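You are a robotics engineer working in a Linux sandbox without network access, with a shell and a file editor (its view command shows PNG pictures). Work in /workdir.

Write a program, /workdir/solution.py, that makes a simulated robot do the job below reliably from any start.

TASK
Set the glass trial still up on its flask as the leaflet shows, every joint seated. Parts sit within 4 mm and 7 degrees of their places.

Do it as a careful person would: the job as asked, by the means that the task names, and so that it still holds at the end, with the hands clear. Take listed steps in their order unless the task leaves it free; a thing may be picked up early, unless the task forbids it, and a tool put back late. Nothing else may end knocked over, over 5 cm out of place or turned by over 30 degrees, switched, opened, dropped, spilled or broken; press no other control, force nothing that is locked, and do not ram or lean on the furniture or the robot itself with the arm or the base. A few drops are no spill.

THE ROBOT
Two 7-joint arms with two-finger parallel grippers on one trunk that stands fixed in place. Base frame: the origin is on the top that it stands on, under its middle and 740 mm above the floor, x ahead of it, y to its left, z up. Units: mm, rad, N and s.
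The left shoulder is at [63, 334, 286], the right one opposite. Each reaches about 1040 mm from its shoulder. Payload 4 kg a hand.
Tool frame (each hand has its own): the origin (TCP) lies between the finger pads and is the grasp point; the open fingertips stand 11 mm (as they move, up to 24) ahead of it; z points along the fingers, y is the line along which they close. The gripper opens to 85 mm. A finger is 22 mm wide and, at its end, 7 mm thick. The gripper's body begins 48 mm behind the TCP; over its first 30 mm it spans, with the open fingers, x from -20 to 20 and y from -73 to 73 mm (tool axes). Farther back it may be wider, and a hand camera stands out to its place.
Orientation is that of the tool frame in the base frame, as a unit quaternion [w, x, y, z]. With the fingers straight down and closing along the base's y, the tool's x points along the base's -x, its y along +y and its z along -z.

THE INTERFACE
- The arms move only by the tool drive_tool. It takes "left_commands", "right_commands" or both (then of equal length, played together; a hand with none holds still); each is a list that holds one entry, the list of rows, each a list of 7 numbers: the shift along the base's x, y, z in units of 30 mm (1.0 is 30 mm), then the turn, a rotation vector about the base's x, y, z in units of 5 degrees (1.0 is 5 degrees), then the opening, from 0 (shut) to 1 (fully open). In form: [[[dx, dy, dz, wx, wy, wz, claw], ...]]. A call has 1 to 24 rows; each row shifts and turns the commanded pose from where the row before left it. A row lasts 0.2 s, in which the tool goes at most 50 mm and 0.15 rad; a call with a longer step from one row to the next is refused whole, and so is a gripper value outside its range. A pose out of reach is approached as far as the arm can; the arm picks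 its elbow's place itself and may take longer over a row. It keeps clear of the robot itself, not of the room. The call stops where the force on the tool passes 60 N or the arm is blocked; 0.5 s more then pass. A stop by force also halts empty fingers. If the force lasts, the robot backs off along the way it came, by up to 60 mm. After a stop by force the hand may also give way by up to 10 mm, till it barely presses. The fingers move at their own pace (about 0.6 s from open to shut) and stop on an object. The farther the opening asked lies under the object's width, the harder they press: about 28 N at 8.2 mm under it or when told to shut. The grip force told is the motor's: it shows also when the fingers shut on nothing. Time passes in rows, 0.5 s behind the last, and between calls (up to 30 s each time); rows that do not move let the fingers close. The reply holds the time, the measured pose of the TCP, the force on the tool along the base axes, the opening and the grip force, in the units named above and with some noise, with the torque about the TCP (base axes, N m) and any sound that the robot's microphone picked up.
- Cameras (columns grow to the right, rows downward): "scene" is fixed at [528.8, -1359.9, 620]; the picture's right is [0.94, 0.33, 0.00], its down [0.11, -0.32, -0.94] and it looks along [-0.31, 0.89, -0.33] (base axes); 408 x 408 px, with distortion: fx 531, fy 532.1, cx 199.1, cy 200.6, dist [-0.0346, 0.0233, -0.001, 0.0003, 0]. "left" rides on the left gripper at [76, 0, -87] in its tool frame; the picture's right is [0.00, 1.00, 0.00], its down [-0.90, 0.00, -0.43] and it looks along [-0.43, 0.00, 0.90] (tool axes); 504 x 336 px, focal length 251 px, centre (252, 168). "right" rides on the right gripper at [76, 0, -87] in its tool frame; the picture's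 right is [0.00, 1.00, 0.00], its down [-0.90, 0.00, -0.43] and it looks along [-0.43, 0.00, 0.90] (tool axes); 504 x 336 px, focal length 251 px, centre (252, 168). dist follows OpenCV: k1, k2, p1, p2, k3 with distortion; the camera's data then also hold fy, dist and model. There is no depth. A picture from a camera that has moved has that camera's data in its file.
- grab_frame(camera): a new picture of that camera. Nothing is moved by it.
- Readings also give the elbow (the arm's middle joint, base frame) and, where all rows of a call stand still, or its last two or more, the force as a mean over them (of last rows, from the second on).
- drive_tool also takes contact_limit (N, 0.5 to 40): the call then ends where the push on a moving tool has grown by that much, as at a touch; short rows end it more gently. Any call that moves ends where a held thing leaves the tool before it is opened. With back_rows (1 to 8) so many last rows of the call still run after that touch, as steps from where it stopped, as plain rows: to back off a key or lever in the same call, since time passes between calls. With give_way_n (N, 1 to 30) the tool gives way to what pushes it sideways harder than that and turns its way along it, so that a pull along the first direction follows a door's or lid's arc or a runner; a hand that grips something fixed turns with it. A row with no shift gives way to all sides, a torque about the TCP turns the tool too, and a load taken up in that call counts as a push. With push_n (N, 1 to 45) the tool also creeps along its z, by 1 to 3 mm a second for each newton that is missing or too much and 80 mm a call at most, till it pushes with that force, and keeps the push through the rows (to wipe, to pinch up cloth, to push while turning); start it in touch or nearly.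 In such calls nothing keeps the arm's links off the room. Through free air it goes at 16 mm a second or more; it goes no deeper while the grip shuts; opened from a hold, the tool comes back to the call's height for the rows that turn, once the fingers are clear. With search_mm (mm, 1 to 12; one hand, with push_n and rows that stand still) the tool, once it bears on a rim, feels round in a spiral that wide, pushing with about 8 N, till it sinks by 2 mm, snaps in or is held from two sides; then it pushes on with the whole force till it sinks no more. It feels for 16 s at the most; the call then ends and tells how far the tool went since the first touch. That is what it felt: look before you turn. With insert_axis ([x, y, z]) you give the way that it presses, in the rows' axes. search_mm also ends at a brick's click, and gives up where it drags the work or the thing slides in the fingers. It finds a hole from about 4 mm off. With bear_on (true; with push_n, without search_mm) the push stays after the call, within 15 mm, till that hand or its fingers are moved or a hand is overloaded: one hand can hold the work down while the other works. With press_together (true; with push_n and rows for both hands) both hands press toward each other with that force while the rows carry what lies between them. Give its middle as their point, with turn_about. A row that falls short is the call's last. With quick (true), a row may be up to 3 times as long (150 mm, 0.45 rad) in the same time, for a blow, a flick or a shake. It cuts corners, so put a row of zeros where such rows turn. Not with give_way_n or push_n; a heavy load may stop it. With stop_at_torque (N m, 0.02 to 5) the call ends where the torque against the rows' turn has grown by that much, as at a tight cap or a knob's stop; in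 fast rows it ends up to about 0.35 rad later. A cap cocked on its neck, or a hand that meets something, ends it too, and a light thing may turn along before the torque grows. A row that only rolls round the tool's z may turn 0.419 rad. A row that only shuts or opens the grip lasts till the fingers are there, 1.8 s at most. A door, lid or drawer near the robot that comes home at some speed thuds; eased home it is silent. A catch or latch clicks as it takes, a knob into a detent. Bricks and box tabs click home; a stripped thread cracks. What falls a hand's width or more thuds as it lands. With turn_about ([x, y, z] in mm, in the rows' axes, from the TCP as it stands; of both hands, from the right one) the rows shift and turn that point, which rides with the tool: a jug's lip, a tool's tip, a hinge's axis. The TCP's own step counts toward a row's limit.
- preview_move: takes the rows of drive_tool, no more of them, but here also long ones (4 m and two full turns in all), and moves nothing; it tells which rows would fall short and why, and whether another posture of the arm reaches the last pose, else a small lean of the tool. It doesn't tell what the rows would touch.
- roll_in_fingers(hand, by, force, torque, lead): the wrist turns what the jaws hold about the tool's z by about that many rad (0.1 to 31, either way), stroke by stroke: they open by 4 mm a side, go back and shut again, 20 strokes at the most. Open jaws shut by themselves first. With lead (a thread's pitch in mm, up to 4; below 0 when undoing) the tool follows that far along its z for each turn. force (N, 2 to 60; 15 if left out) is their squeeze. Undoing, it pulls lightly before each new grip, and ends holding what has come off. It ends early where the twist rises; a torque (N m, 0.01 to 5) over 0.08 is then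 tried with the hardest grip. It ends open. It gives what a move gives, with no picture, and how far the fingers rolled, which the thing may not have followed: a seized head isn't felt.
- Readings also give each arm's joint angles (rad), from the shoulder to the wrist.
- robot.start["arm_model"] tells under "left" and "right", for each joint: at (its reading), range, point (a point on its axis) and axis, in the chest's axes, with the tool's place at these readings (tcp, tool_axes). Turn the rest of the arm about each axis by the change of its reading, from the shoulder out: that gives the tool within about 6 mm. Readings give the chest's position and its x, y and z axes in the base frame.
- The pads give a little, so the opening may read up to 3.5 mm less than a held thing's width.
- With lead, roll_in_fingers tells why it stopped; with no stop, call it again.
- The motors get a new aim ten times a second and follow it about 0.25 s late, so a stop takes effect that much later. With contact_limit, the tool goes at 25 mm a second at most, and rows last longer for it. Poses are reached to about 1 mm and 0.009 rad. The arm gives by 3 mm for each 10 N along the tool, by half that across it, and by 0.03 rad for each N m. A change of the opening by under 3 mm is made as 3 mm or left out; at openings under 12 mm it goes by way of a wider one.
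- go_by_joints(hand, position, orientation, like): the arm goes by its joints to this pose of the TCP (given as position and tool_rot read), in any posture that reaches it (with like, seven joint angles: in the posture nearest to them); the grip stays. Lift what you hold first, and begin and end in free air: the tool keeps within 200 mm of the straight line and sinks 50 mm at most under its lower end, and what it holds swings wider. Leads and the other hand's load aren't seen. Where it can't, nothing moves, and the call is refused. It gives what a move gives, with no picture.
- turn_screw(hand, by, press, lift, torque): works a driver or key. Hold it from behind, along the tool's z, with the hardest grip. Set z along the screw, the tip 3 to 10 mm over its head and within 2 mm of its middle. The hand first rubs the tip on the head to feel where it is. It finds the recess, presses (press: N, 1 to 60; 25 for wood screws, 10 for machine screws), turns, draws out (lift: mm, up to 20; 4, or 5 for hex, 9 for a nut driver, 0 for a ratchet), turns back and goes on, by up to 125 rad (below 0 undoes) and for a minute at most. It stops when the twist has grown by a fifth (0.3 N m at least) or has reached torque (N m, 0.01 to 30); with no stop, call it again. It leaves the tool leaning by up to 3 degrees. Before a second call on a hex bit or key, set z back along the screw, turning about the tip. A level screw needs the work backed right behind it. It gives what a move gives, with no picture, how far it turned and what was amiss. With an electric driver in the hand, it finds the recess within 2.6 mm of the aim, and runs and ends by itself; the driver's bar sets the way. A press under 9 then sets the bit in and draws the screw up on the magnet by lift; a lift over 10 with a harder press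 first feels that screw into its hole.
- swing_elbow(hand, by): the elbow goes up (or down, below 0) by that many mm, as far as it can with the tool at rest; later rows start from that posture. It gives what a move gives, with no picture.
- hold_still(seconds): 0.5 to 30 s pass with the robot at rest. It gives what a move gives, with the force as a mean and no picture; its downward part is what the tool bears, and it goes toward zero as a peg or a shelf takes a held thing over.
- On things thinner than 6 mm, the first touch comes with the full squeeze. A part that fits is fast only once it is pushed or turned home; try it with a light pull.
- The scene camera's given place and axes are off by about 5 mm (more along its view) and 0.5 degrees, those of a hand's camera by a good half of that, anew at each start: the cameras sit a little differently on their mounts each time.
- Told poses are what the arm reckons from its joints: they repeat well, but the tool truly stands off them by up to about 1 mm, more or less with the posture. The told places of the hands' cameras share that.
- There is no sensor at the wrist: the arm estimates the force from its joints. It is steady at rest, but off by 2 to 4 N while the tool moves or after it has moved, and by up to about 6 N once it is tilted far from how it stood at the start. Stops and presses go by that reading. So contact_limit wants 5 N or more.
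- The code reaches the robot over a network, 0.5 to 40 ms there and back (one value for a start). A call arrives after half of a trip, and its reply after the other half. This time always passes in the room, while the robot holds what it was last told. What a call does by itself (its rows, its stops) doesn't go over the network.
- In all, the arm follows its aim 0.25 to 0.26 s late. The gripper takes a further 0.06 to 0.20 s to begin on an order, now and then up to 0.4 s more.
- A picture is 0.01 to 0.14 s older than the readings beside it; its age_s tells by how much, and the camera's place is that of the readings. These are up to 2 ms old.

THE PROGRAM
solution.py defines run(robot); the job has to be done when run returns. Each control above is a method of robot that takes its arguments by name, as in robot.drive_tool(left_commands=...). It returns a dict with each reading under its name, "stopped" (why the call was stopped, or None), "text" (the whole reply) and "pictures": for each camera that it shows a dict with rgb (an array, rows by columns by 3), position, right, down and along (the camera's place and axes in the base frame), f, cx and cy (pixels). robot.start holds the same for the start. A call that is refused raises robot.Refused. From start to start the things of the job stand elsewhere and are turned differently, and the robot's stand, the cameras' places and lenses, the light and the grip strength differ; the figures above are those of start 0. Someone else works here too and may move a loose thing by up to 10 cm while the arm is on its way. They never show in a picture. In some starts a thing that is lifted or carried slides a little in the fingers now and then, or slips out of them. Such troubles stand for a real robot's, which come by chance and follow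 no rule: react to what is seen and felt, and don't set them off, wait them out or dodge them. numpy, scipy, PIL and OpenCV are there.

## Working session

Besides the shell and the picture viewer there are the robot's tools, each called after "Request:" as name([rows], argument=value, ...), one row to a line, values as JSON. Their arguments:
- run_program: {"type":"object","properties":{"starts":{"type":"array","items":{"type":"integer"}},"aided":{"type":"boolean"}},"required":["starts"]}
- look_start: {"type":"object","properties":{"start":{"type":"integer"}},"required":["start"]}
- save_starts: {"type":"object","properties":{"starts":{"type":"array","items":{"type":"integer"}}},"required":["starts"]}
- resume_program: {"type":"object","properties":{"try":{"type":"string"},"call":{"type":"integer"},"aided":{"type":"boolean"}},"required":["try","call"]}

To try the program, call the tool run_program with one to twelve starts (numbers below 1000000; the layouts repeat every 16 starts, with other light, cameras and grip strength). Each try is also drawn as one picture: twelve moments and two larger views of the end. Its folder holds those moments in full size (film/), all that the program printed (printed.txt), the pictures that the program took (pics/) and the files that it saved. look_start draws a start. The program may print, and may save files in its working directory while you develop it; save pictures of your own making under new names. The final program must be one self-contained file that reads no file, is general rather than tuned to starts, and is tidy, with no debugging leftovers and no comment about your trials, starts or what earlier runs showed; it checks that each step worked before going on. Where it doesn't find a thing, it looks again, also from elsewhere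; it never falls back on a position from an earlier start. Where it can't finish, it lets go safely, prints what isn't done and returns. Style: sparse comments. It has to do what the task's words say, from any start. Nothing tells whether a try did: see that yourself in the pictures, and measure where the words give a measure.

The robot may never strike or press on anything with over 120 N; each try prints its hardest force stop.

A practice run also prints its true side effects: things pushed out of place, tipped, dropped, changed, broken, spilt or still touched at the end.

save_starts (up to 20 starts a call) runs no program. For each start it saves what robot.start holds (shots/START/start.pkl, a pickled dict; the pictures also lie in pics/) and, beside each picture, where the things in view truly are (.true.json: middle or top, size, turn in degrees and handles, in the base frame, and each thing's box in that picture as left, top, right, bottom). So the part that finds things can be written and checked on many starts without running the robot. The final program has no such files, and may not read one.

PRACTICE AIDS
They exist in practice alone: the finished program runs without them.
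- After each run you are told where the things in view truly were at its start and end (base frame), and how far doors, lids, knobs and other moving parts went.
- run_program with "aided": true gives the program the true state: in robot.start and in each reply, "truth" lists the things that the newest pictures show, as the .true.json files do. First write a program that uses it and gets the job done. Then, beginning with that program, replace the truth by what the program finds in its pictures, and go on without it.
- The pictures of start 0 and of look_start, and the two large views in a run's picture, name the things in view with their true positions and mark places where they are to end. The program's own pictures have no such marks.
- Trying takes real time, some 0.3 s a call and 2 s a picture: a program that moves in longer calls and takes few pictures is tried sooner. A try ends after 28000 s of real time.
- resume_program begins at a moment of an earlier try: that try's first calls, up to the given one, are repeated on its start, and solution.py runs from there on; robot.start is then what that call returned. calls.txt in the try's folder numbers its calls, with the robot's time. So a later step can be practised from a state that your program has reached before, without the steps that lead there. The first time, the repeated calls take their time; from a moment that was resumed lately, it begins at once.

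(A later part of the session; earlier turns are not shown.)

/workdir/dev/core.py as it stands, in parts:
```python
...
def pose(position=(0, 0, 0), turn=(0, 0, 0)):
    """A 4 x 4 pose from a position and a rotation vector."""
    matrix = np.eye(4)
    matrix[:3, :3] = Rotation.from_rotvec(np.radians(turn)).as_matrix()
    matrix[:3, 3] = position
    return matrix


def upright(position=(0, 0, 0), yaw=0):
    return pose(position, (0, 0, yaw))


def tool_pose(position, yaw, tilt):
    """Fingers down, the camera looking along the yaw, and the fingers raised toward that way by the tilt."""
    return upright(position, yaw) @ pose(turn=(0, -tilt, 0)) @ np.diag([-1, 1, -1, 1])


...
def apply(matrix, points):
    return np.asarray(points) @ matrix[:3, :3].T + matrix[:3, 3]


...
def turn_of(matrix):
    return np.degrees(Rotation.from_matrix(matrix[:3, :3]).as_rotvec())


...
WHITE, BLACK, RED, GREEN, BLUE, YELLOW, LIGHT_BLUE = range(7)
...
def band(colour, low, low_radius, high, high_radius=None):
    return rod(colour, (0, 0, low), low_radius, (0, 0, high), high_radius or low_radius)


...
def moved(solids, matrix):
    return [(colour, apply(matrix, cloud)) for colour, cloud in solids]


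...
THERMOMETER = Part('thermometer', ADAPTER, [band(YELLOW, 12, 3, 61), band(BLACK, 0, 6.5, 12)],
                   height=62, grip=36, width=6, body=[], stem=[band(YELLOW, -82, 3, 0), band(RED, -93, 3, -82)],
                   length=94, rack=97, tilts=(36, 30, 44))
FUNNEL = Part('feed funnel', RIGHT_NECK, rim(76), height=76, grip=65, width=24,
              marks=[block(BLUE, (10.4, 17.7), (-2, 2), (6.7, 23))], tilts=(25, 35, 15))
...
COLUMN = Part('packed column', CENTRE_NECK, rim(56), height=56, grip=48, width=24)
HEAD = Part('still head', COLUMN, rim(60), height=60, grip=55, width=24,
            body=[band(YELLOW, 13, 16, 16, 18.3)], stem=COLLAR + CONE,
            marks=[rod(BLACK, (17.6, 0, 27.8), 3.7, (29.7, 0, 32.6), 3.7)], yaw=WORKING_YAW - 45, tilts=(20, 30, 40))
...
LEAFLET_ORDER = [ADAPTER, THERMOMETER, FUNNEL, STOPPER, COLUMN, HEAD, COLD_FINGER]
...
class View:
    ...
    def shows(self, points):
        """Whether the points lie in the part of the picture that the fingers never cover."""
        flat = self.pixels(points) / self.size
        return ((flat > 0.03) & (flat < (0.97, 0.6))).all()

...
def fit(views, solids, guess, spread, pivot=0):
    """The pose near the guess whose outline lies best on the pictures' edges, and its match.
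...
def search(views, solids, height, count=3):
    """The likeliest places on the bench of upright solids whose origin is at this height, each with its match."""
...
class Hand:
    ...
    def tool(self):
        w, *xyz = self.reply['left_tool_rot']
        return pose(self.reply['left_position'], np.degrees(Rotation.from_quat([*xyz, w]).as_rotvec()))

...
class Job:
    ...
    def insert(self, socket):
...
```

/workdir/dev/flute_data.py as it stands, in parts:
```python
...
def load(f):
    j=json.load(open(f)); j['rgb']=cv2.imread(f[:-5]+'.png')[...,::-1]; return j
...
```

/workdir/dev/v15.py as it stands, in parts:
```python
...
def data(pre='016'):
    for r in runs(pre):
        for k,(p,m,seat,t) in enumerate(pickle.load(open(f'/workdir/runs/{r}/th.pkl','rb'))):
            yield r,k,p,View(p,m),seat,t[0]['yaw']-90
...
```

View /workdir/pics/m1.png

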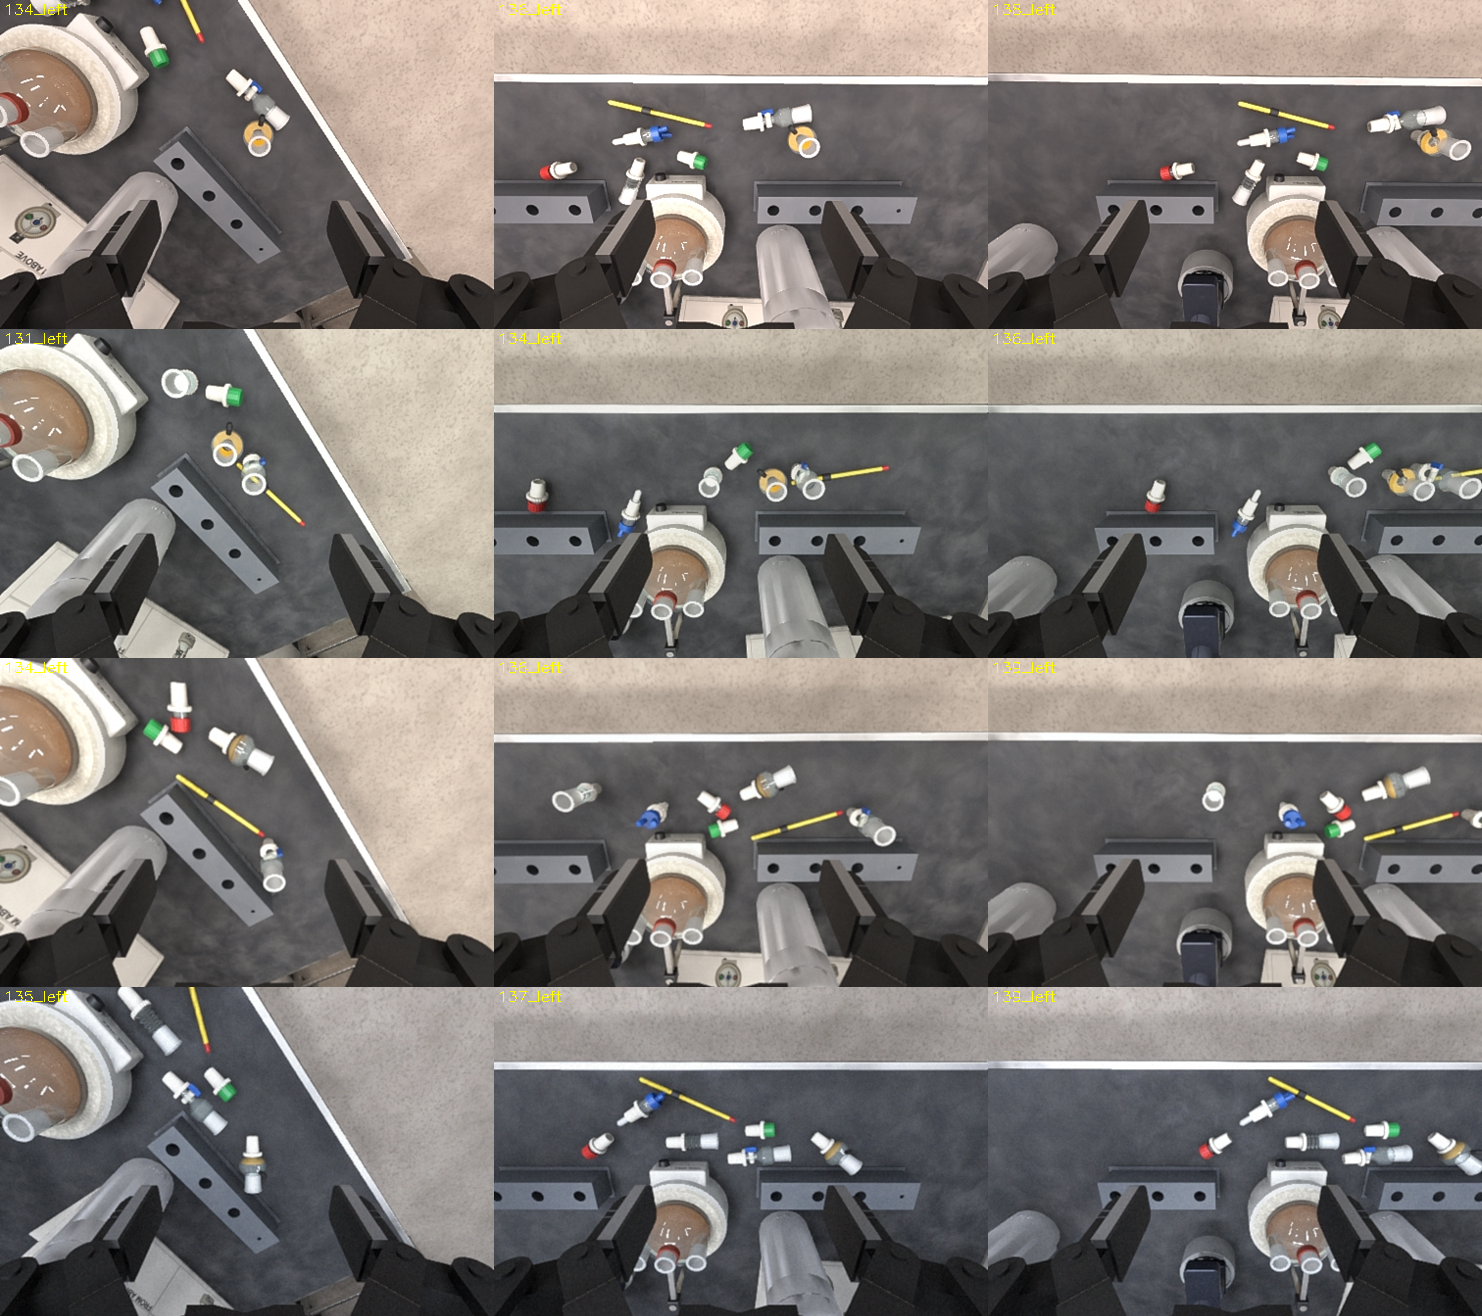

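```bash
cd /workdir && cat > dev/lie_eval.py <<'E'
import sys,glob,pickle,time,numpy as np
sys.path.insert(0,'/workdir/dev')
from core import *
from multiprocessing import Pool
cv2.setNumThreads(1)
def lying(position, heading): return upright(position, heading) @ pose(turn=(0, 90, 0))
def whole(p):
    s=p.crown+p.body+p.stem
    if p in(FUNNEL,COLUMN,HEAD): s=[band(WHITE,p.height-23,10.3,p.height,12.3)]+p.body+p.stem
    return s
def fit_lying(views,p,g): return fit(views,whole(p),g,(2,4,4,5,5,0),(p.height-p.length)/2)
def search_lying(views,p):
    finds=[]
    for h in range(0,360,10):
        t=lying((0,0,0),h)
        finds+=[(w@t,m) for w,m in search(views,moved(whole(p),t),7 if p is THERMOMETER else 14,1)]
    return [fit_lying([v for v in views if v.shows(w[:3,3])] or views,p,w) for w,_ in sorted(finds,key=lambda f:-f[1])[:3]]
def one(a):
    f,k,sel=a; p=LEAFLET_ORDER[k]; D=pickle.load(open(f,'rb'))
    views=[View(d['pic'],d['mount']) for d in D[sel]]
    T=[t for d in D for t in d['truth'] if t['name']==p.name]
    t0=time.time()
    o=f"{f.split('/')[-2][4:]} {p.name[-8:]:8} "+(f"true {np.array(T[0]['centre'])} t{T[0]['tilt']}" if T else 'none')
    for name,F in(('rack',search(views,p.shown,p.rack)),('stand',search(views,p.shown,p.length)),('lie',search_lying(views,p))):
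        w,m=max(F,key=lambda f:f[1]); c=apply(w,(0,0,(p.height-p.length)/2))
        o+=f" | {name} {m:.2f} d{np.linalg.norm(c-T[0]['centre']) if T else 0:.0f}"+(f" t{np.degrees(np.arccos(w[2,2])):.0f}" if name=='lie' else '')
    return o+f' {time.time()-t0:.0f}s'
if __name__=='__main__':
    for l in Pool(4).map(one,[(f,k,slice(0,4)) for f in sorted(glob.glob('/workdir/runs/029_*/data.pkl')) for k in range(7)]): print(l)
E
nproc; time OMP_NUM_THREADS=1 python3 dev/lie_eval.py
python3 - <<'E'
import sys; sys.path.insert(0,'/workdir/dev')
from core import *
from flute_data import load
np.set_printoptions(precision=1,suppress=True)
cam=np.eye(4); cam[:3]=np.c_[(0,1,0),(-.9,0,-.43),(-.43,0,.9),(76,0,-87)]
held=np.linalg.inv(tool_pose((0,0,55),0,20)@pose((0,0,-8)))
for n in(187,196,198,200):
    v=View(load(f'/workdir/runs/023_start105/pics/{n}_left.json'),np.eye(4)); tool=v.told@np.linalg.inv(cam)
    for sp in((3,.8,3,1,3,0),(9,.8,9,2,12,0)):
        w,m=fit([v],HEAD.shown+HEAD.stem+moved(HEAD.marks,upright(yaw=157.5)),tool@held,sp,55)
        h=np.linalg.inv(tool)@w
        print(n,sp[0],round(m,2),'top in tool',apply(h,(0,0,60)),'turn',turn_of(np.linalg.inv(held)@h))
E
```

```text
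2
start0  adapter true [217.  41.  13.] t96 | rack 0.24 d228 | stand 0.25 d395 | lie 0.78 d2 t94 15s
start0 rmometer true [ 307. -132.    6.] t88 | rack 0.26 d213 | stand 0.26 d148 | lie 0.70 d2 t88 26s
start0 d funnel true [ 304. -307.   14.] t87 | rack 0.46 d240 | stand 0.56 d52 | lie 0.80 d5 t95 18s
start0 stopper  true [ 236. -176.   13.] t77 | rack 0.29 d37 | stand 0.29 d12 | lie 0.72 d2 t81 14s
start0 d column true [199. -76.  13.] t91 | rack 0.60 d276 | stand 0.48 d278 | lie 0.80 d2 t92 16s
start0 ill head true [ 282. -337.   42.] t0 | rack 0.58 d26 | stand 0.69 d7 | lie 0.55 d277 t96 22s
start0 d finger true [ 274. -100.   14.] t93 | rack 0.22 d118 | stand 0.23 d83 | lie 0.70 d2 t91 17s
start1  adapter true [227.  74.  13.] t96 | rack 0.23 d261 | stand 0.32 d287 | lie 0.74 d1 t96 14s
start1 rmometer true [ 259. -410.    6.] t88 | rack 0.25 d153 | stand 0.26 d152 | lie 0.51 d1 t88 23s
start1 d funnel true [ 269. -341.   50.] t0 | rack 0.47 d227 | stand 0.73 d1 | lie 0.47 d429 t93 16s
start1 stopper  true [ 290. -249.   13.] t77 | rack 0.24 d120 | stand 0.37 d48 | lie 0.73 d3 t83 13s
start1 d column true [ 263. -210.   40.] t0 | rack 0.64 d131 | stand 0.72 d0 | lie 0.49 d257 t93 18s
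start1 ill head true [ 263. -294.   42.] t0 | rack 0.53 d51 | stand 0.69 d6 | lie 0.33 d225 t103 22s
start1 d finger true [196. -72.  14.] t92 | rack 0.22 d116 | stand 0.22 d113 | lie 0.70 d2 t90 19s
start2  adapter true [ 259. -212.   13.] t96 | rack 0.27 d90 | stand 0.29 d189 | lie 0.76 d1 t95 16s
start2 rmometer true [ 220. -347.    6.] t88 | rack 0.24 d95 | stand 0.24 d92 | lie 0.69 d2 t88 26s
start2 d funnel true [ 242. -438.   50.] t0 | rack 0.61 d34 | stand 0.72 d3 | lie 0.54 d152 t98 18s
start2 stopper  true [ 220. -226.   13.] t77 | rack 0.29 d38 | stand 0.37 d210 | lie 0.69 d1 t81 15s
start2 d column true [283. -27.  40.] t0 | rack 0.53 d408 | stand 0.70 d2 | lie 0.65 d264 t88 17s
start2 ill head true [ 287. -297.   16.] t73 | rack 0.47 d148 | stand 0.45 d161 | lie 0.58 d7 t79 23s
start2 d finger true [ 255. -133.   45.] t0 | rack 0.62 d7 | stand 0.63 d2 | lie 0.38 d219 t88 18s
start3  adapter true [245. -70.  13.] t90 | rack 0.22 d128 | stand 0.22 d15 | lie 0.78 d2 t90 16s
start3 rmometer true [ 232. -172.    6.] t88 | rack 0.25 d149 | stand 0.26 d148 | lie 0.67 d2 t88 27s
start3 d funnel true [ 253. -350.   50.] t0 | rack 0.53 d29 | stand 0.77 d3 | lie 0.50 d265 t92 17s
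start3 stopper  true [ 371. -201. -727.] t77 | rack 0.26 d797 | stand 0.29 d774 | lie 0.57 d763 t91 15s
start3 d column true [ 311. -102.   13.] t91 | rack 0.62 d257 | stand 0.52 d204 | lie 0.78 d2 t92 16s
start3 ill head true [ 282. -296.   42.] t0 | rack 0.52 d62 | stand 0.69 d6 | lie 0.41 d199 t87 23s
start3 d finger true [317.  -4.  14.] t92 | rack 0.22 d218 | stand 0.22 d217 | lie 0.68 d1 t93 18s
start5  adapter true [ 304. -227.   13.] t96 | rack 0.26 d160 | stand 0.30 d355 | lie 0.75 d2 t95 16s
start5 rmometer true [ 274. -225.    6.] t88 | rack 0.23 d131 | stand 0.24 d131 | lie 0.51 d2 t88 28s
start5 d funnel true [ 237. -379.   50.] t0 | rack 0.34 d31 | stand 0.72 d1 | lie 0.54 d204 t83 16s
start5 stopper  true [  99. -270.   13.] t77 | rack 0.29 d179 | stand 0.35 d418 | lie 0.73 d1 t87 13s
start5 d column true [242. 122.  40.] t0 | rack 0.52 d497 | stand 0.72 d1 | lie 0.43 d442 t96 17s
start5 ill head true [ 246. -210.   42.] t0 | rack 0.43 d165 | stand 0.61 d5 | lie 0.39 d40 t86 21s
start5 d finger true [ 288. -120.   14.] t93 | rack 0.24 d229 | stand 0.25 d231 | lie 0.66 d3 t92 19s
start6  adapter true [237. -20.  13.] t96 | rack 0.27 d393 | stand 0.30 d17 | lie 0.75 d1 t93 14s
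start6 rmometer true [ 308. -170.    6.] t88 | rack 0.29 d88 | stand 0.30 d85 | lie 0.71 d0 t87 22s
start6 d funnel true [ 221. -278.   15.] t87 | rack 0.45 d159 | stand 0.26 d88 | lie 0.79 d2 t90 8s
start6 stopper  true [ 263. -280.   13.] t77 | rack 0.30 d141 | stand 0.33 d13 | lie 0.75 d2 t89 6s
start6 d column true [ 244. -172.   13.] t91 | rack 0.27 d249 | stand 0.28 d211 | lie 0.76 d230 t74 16s
start6 ill head true [ 232. -401.   24.] t74 | rack 0.28 d265 | stand 0.20 d114 | lie 0.70 d8 t77 11s
start6 d finger true [296. -97.  14.] t91 | rack 0.27 d324 | stand 0.28 d327 | lie 0.68 d1 t90 8s
187 3 0.6 top in tool [-1.1 -2.2 -6.6] turn [-0.1  0.6 -0. ]
187 9 0.6 top in tool [-1.  -2.1 -6.7] turn [-0.1  0.6 -0. ]
196 3 0.63 top in tool [12.3 -2.2 -3.3] turn [ 0.3 -8.4  0. ]
196 9 0.63 top in tool [12.5 -2.3 -3.6] turn [ 0.3 -8.5 -0. ]
198 3 0.63 top in tool [12.3 -2.2 -3.3] turn [ 0.3 -8.3  0. ]
198 9 0.63 top in tool [12.5 -2.3 -3.5] turn [ 0.3 -8.4 -0. ]
200 3 0.63 top in tool [12.4 -2.2 -3.4] turn [ 0.3 -8.4 -0. ]
200 9 0.63 top in tool [12.5 -2.2 -3.6] turn [ 0.3 -8.5  0. ]
real	3m14.349s
user	6m22.859s
sys	0m1.447s
```

```bash
cd /workdir && md5sum dev/core.py dev/core_v4.py solution.py && wc -l dev/core.py && sed -n 1,380p dev/core.py
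```

```text
c4f21bd7cdfb36decb8a27f96e8e2d34  dev/core.py
c4f21bd7cdfb36decb8a27f96e8e2d34  dev/core_v4.py
803a7b9b24ae7452b5e89f1c33fce7c9  solution.py
722 dev/core.py
"""Sets the trial still up on its flask, with the left arm and its hand camera. Units: mm and degrees."""
from contextlib import suppress
from dataclasses import dataclass, field
from itertools import product

import cv2
import numpy as np
from scipy.optimize import least_squares
from scipy.spatial.transform import Rotation


class Trouble(Exception):
    pass


# Poses

def pose(position=(0, 0, 0), turn=(0, 0, 0)):
    """A 4 x 4 pose from a position and a rotation vector."""
    matrix = np.eye(4)
    matrix[:3, :3] = Rotation.from_rotvec(np.radians(turn)).as_matrix()
    matrix[:3, 3] = position
    return matrix


def upright(position=(0, 0, 0), yaw=0):
    return pose(position, (0, 0, yaw))


def tool_pose(position, yaw, tilt):
    """Fingers down, the camera looking along the yaw, and the fingers raised toward that way by the tilt."""
    return upright(position, yaw) @ pose(turn=(0, -tilt, 0)) @ np.diag([-1, 1, -1, 1])


def raised(matrix, by):
    return pose((0, 0, by)) @ matrix


def placed(matrix, position):
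    return pose(position - matrix[:3, 3]) @ matrix


def apply(matrix, points):
    return np.asarray(points) @ matrix[:3, :3].T + matrix[:3, 3]


def distance(one, other, axes=3):
    return np.linalg.norm(one[:axes, 3] - other[:axes, 3])


def turn_of(matrix):
    return np.degrees(Rotation.from_matrix(matrix[:3, :3]).as_rotvec())


def yaw_of(matrix):
    return np.degrees(np.arctan2(-matrix[0, 1], matrix[1, 1]))


def wrap(angle, period=360):
    return (angle + period / 2) % period - period / 2


# The glassware, as convex solids: each a colour and a cloud of points

WHITE, BLACK, RED, GREEN, BLUE, YELLOW, LIGHT_BLUE = range(7)
WORKING_YAW = -112.5


def rod(colour, start, start_radius, end, end_radius):
    across = np.linalg.svd(np.subtract(end, start)[None])[2][1:]
    angle = np.linspace(0, 2 * np.pi, 48, endpoint=False)
    circle = np.c_[np.cos(angle), np.sin(angle)] @ across
    return colour, np.r_[start + start_radius * circle, end + end_radius * circle]


def band(colour, low, low_radius, high, high_radius=None):
    return rod(colour, (0, 0, low), low_radius, (0, 0, high), high_radius or low_radius)


def block(colour, xs, ys, zs):
    return colour, np.array(list(product(xs, ys, zs)), float)


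def rim(top):
    return [band(WHITE, top - 0.8, 13.1, top), band(BLACK, top - 0.01, 9.6, top)]


def moved(solids, matrix):
    return [(colour, apply(matrix, cloud)) for colour, cloud in solids]


@dataclass(eq=False)
class Part:
    """A part's frame has z along its axis, its origin under the collar and x toward the still's front."""
    name: str
    seat: object  # a neck of the flask, or the part that takes it
    crown: list
    height: float
    grip: float
    width: float
    body: list = field(default_factory=lambda: COLLAR)
    stem: list = field(default_factory=lambda: CONE)
    length: float = 24
    marks: list = field(default_factory=list)  # what shows which way it faces
    rack: float = 50
    yaw: float = WORKING_YAW
    tilts: tuple = (0, 10, 20, 30, 40)

    @property
    def shown(self):
        return self.crown + self.body


LEFT_NECK, CENTRE_NECK, RIGHT_NECK = NECKS = (0, -40, 136), (0, 0, 140), (0, 40, 136)
CLAMPED_NECK = rim(140) + [band(RED, 118.5, 15, 125)]
SIDE_NECKS = moved(rim(0), pose(LEFT_NECK)) + moved(rim(0), pose(RIGHT_NECK))
CONTROL_BOX = [block(WHITE, (60, 89), (-43, 43), (1, 42))]
CONE = [band(WHITE, -24, 7.7, 0, 9.4)]
COLLAR = [band(WHITE, 0, 13.5, 4)]
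BARB = [rod(BLUE, (0, 6, 30), 3.3, (0, 7.7, 37.6), 3.3), rod(BLUE, (0, 7.7, 37.6), 4.1, (0, 9.8, 45.4), 3.2),
        rod(LIGHT_BLUE, (0, 9.8, 45.4), 3.1, (0, 9.83, 45.5), 3.1)]
TICK_PITCH, TICK_RADIUS, TICK_END = 1.82, 3.2, 20
FLUTES = 12

ADAPTER = Part('thermometer adapter', LEFT_NECK, [band(RED, 14, 11, 28)], height=28, grip=26, width=21)
THERMOMETER = Part('thermometer', ADAPTER, [band(YELLOW, 12, 3, 61), band(BLACK, 0, 6.5, 12)],
                   height=62, grip=36, width=6, body=[], stem=[band(YELLOW, -82, 3, 0), band(RED, -93, 3, -82)],
                   length=94, rack=97, tilts=(36, 30, 44))
FUNNEL = Part('feed funnel', RIGHT_NECK, rim(76), height=76, grip=65, width=24,
              marks=[block(BLUE, (10.4, 17.7), (-2, 2), (6.7, 23))], tilts=(25, 35, 15))
STOPPER = Part('stopper', FUNNEL, [band(GREEN, 6, 10, 21)], height=21, grip=24, width=21, tilts=(15, 25, 5, 35))
COLUMN = Part('packed column', CENTRE_NECK, rim(56), height=56, grip=48, width=24)
HEAD = Part('still head', COLUMN, rim(60), height=60, grip=55, width=24,
            body=[band(YELLOW, 13, 16, 16, 18.3)], stem=COLLAR + CONE,
            marks=[rod(BLACK, (17.6, 0, 27.8), 3.7, (29.7, 0, 32.6), 3.7)], yaw=WORKING_YAW - 45, tilts=(20, 30, 40))
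COLD_FINGER = Part('cold finger', HEAD, [band(BLUE, 19.7, 12, 30.3)], height=46, grip=29, width=24,
                   stem=CONE + [band(WHITE, -43, 4.5, -24)], length=44, marks=BARB + moved(BARB, upright(yaw=180)))
LEAFLET_ORDER = [ADAPTER, THERMOMETER, FUNNEL, STOPPER, COLUMN, HEAD, COLD_FINGER]


# Seeing

SEEN, FAINT = 0.36, 0.27


class View:
    def __init__(self, picture, mount):
        r, g, b = np.asarray(picture['rgb'], np.float32).transpose(2, 0, 1)
        tints = [r - g - abs(g - b), g - np.maximum(r, b), b - np.maximum(r, g), np.minimum(r, g) - b]
        self.layers = [(r + g + b) / 3, -(r + g + b) / 3, *np.maximum(tints, 0), np.clip(4 * tints[2] - 20, 0, b)]
        self.size = np.array(r.shape[::-1])
        self.told = np.eye(4)
        self.told[:3] = np.array([picture[k] for k in ('right', 'down', 'along', 'position')]).T
        self.focal, self.centre = picture['f'], np.array([picture['cx'], picture['cy']])
        self.camera = self.told @ mount
        self.slopes = {}

    def pixels(self, points):
        local = (points - self.camera[:3, 3]) @ self.camera[:3, :3]
        return self.focal * local[..., :2] / np.maximum(local[..., 2:], 1) + self.centre

    def shows(self, points):
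        """Whether the points lie in the part of the picture that the fingers never cover."""
        flat = self.pixels(points) / self.size
        return ((flat > 0.03) & (flat < (0.97, 0.6))).all()

    def sample(self, colour, where, radius, angle, height):
        """The strength of a colour on a grid of points round a pose's axis."""
        points = np.dstack(np.broadcast_arrays(radius * np.cos(angle), radius * np.sin(angle), height))
        flat = self.pixels(apply(where, points))
        return cv2.remap(self.layers[colour], flat.astype(np.float32), None, cv2.INTER_CUBIC)

    def outline(self, solids, where):
        """Points on the solids' visible outline, with their inward directions in the picture and their colours."""
        shapes = []
        for colour, cloud in moved(solids, where):
            flat = self.pixels(cloud)
            order = cv2.convexHull(flat.astype(np.float32), returnPoints=False)[:, 0]
            sides = flat[np.roll(order, -1)] - flat[order]
            length = np.linalg.norm(sides, axis=1) + 1e-6
            inward = sides[:, ::-1] * (-1, 1) / length[:, None]
            ends = np.cumsum(length)
            along = np.arange(0, ends[-1], max(1.5, ends[-1] / 120))
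            k = np.searchsorted(ends, along)
            rest = ((ends[k] - along) / length[k])[:, None]
            points = rest * cloud[order[k]] + (1 - rest) * cloud[np.roll(order, -1)[k]]
            depth = np.linalg.norm(cloud.mean(0) - self.camera[:3, 3])
            shapes.append((colour, depth, points, inward[k], inward, (inward * flat[order]).sum(1)))
        found = []
        for colour, depth, points, normals, _, _ in shapes:
            shown = np.ones(len(points), bool)
            for other_colour, other_depth, other, _, inward, bounds in shapes:
                if other is not points and (other_colour == colour or other_depth < depth - 1):
                    shown &= (self.pixels(points) @ inward.T < bounds - 1).any(1)
            found.append((points[shown], normals[shown], np.full(shown.sum(), colour)))
        return [np.concatenate(column) for column in zip(*found)]

    def match(self, points, inward, colours, blur):
        """For each set of outline points, the mean strength (up to 1) of the edges under them."""
        if blur not in self.slopes:
            soft = [cv2.GaussianBlur(layer, (0, 0), blur) * float(np.hypot(blur, 1) / 8) for layer in self.layers]
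            self.slopes[blur] = np.vstack([np.dstack([cv2.Sobel(s, -1, 1, 0), cv2.Sobel(s, -1, 0, 1)]) for s in soft])
        flat = np.clip(self.pixels(points), 0, self.size - 1)
        flat[..., 1] += colours * self.size[1]
        slope = cv2.remap(self.slopes[blur], flat.astype(np.float32), None, cv2.INTER_LINEAR)
        step = slope[..., 0] * inward[:, 0] + slope[..., 1] * inward[:, 1]
        return (step / (abs(step) + 12)).mean(-1)


def fit(views, solids, guess, spread, pivot=0):
    """The pose near the guess whose outline lies best on the pictures' edges, and its match.

    The spread is the guess's doubt along and about its own axes; it turns about the pivot's height.
    """
    random = np.random.default_rng(0)
    spread = np.array(spread, float)
    free = np.flatnonzero(spread)
    solids = moved(solids, pose((0, 0, -pivot)))
    base = best = guess @ pose((0, 0, pivot))
    mean, cov = np.zeros(len(free)), np.eye(len(free))
    for blur, counts in ((2.0, (1200, 400, 400, 400)), (1.2, (300,) * 4), (0.7, (300,) * 4)):
        outlines = [view.outline(solids, best) for view in views]
        cov = cov + np.diag(np.minimum(1, 0.3 * blur / spread[free]) ** 2)
        for count in counts:
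            draws = np.r_[[mean], random.multivariate_normal(mean, cov, count)]
            moves = np.zeros((len(draws), 6))
            moves[:, free] = draws * spread[free]
            turns = base[:3, :3] @ Rotation.from_rotvec(np.radians(moves[:, 3:])).as_matrix() @ best[:3, :3].T
            shifts = apply(base, moves[:, :3])[:, None]
            match = np.mean([view.match((points - best[:3, 3]) @ turns.transpose(0, 2, 1) + shifts, *rest, blur)
                             for view, (points, *rest) in zip(views, outlines)], 0)
            elite = np.argsort(0.002 * (draws ** 2).sum(1) - match)[:30]
            mean = draws[elite[:10]].mean(0)
            cov = 1.5 * (draws[elite] - mean).T @ (draws[elite] - mean) / len(elite)
        move = moves[elite[:10]].mean(0)
        best = base @ pose(move[:3], move[3:])
    return best @ pose((0, 0, -pivot)), match[elite[0]]


def fit_spin(views, solids, marks, where, span):
    """Turns a pose about its own axis, by the span at most, till the marks lie on the pictures' edges."""
    def match(angle, blur):
        total = 0
        for view in views:
            points, *rest = view.outline(solids + marks, where @ upright(yaw=angle))
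            total += len(points) * view.match(points[None], *rest, blur)[0]
        return total

    angles = np.arange(-span, span + 1, 3.0)
    rough = angles[np.argmax([match(angle, 1.2) for angle in angles])]
    angles = rough + np.arange(-4, 4.1, 0.5)
    matches = np.array([match(angle, 0.7) for angle in angles])
    return where @ upright(yaw=np.average(angles, weights=np.exp(matches - matches.max())))


def scale_spin(view, seat):
    """How far the thermometer is turned in its seat, from where round the stem its short ticks end."""
    where, _ = fit([view], THERMOMETER.crown, seat, (0, 2, 2, 1, 0, 0), THERMOMETER.grip)
    spins, heights = np.arange(-45, 46), np.arange(18, 54, 0.2)
    shade = view.sample(WHITE, where, TICK_RADIUS, np.radians(spins + TICK_END), heights[:, None])
    ripple = abs(np.exp(2j * np.pi * heights / TICK_PITCH) @ (shade / shade.mean(0) - 1))
    return spins[8 + np.argmax(ripple[:-16] - ripple[16:])]


def flute_spin(view, seat):
    """How far the stopper is turned in its seat, from the flutes at the foot of its knob."""
    where, _ = fit([view], STOPPER.crown, seat, (2, 2, 1, 0, 0, 0))
    x, y, _ = apply(np.linalg.inv(where), view.camera[:3, 3])
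    angles = np.arctan2(y, x) + np.radians(np.arange(-90, 91))
    tint = view.sample(GREEN, where, np.linspace(8.8, 11.2, 13)[:, None], angles, 6.5).mean(0)
    ripple = (tint - np.polyval(np.polyfit(angles, tint, 4), angles)) * np.hanning(len(angles))
    return np.angle(ripple @ np.exp(1j * FLUTES * angles), deg=True) / FLUTES


SPIN_GAUGES = {THERMOMETER: scale_spin, STOPPER: flute_spin}


def search(views, solids, height, count=3):
    """The likeliest places on the bench of upright solids whose origin is at this height, each with its match."""
    tile = np.array(list(product(range(-24, 24, 3), range(-24, 24, 3), [0])), float)
    span = np.array([(0, 0, 0), (0, 0, max(cloud[:, 2].max() for _, cloud in solids))])
    peaks = []
    for middle in np.array(list(product(range(24, 360, 48), range(-720, 480, 48), [height])), float):
        scores = []
        for view in views:
            if view.shows(middle + span):
                points, *rest = view.outline(solids, pose(middle))
                scores.append(view.match(points[::2] + tile[:, None], *(r[::2] for r in rest), 1.2))
        if scores:
            score = np.sum(scores, 0) / (len(scores) + 0.3)
            peaks.append((score.max(), middle + tile[score.argmax()]))
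    found = []
    for _, place in sorted(peaks, key=lambda peak: -peak[0])[:count]:
        seeing = [view for view in views if view.shows(place + span)] or views
        found.append(fit(seeing, solids, pose(place), (2, 2, 0, 0, 0, 0)))
    return found


# Moving

PARKED_JOINTS = [0, -0.45, 1.3, 1.75, 0.45, 1.55, -1.0]
WORKING_JOINTS = [0.8, 0.15, 0, 1.7, 0, 1.3, -0.8]


def rows_between(start, end, claw, step=40, turn_step=7.5):
    shift, turn = end[:3, 3] - start[:3, 3], turn_of(end @ np.linalg.inv(start))
    count = int(np.ceil(max(np.linalg.norm(shift) / step, np.linalg.norm(turn) / turn_step, 1)))
    return [[float(value) for value in (*(shift / count / 30), *(turn / count / 5), claw)]] * count


class Hand:
    def __init__(self, robot):
        self.robot, self.reply = robot, robot.start
        self.aim, self.claw = self.tool, 1.0
        self.mount = np.eye(4)

    @property
    def tool(self):
        w, *xyz = self.reply['left_tool_rot']
        return pose(self.reply['left_position'], np.degrees(Rotation.from_quat([*xyz, w]).as_rotvec()))

    @property
    def width(self):
        return self.reply['left_gripper_width']

    def go_by_joints(self, side, target, like):
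        *xyz, w = Rotation.from_matrix(target[:3, :3]).as_quat().tolist()
        goal = dict(hand=side, position=target[:3, 3].tolist(), orientation=[w, *xyz], like=like)
        up_and_aside = [0, 1 if side == 'left' else -1, 1, 0, 0, 0, 1]
        for _ in range(4):
            with suppress(self.robot.Refused):
                self.reply = self.robot.go_by_joints(**goal)
                self.aim = self.tool
                if np.linalg.norm(target[:3, 3] - self.reply[f'{side}_position']) < 20:
                    return
            self.robot.drive_tool(**{f'{side}_commands': [[up_and_aside] * 2]})
        raise Trouble(f'the {side} arm found no way to its place')

    def park_other_arm(self):
        start = self.robot.start
        model = start['arm_model']['right']
        chest, target = np.eye(4), np.eye(4)
        chest[:3] = np.c_[np.transpose(start['chest axes']), start['chest position']]
        target[:3] = np.c_[np.transpose(model['tool_axes']), model['tcp']]
        for angle, at, point, axis in list(zip(PARKED_JOINTS, model['at'], model['point'], model['axis']))[::-1]:
            target = pose(point, np.degrees(angle - at) * np.array(axis)) @ pose(np.negative(point)) @ target
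        self.go_by_joints('right', chest @ target, PARKED_JOINTS)

    def drive(self, rows, **limits):
        for first in range(0, len(rows), 24):
            self.reply = self.robot.drive_tool(left_commands=[rows[first:first + 24]], **limits)
            if self.reply['stopped']:
                break

    def try_move(self, target, step=40, **limits):
        self.drive(rows_between(self.aim, target, self.claw, step), **limits)
        miss = np.linalg.inv(target) @ self.tool
        arrived = not self.reply['stopped'] and distance(target, self.tool) < 4 and np.linalg.norm(turn_of(miss)) < 3
        # Half of a small miss is taken as drift of the commanded pose, the rest as noise.
        self.aim = target @ pose(miss[:3, 3] / 2, turn_of(miss) / 2) if arrived else self.tool
        return arrived

    def move(self, target, step=40):
        if not self.try_move(target, step):
            raise Trouble(self.reply['stopped'] or 'the arm fell short')

    def reaches(self, targets):
        legs = zip([self.aim] + targets, targets)
        rows = [row for start, end in legs for row in rows_between(start, end, self.claw, 1e4, 360)]
        return 'left hand would fall short' not in self.robot.preview_move(left_commands=[rows])

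    def set_opening(self, width):
        self.claw = width / 85
        self.drive(rows_between(self.aim, self.aim, self.claw))
        self.aim = self.tool

    def press(self):
        """Pushes down with about 10 N, by the arm's own give, and eases off."""
        low = raised(self.aim, -5)
        self.drive(rows_between(self.aim, low, self.claw, 1.5) + rows_between(low, self.aim, self.claw, 2.5))
```

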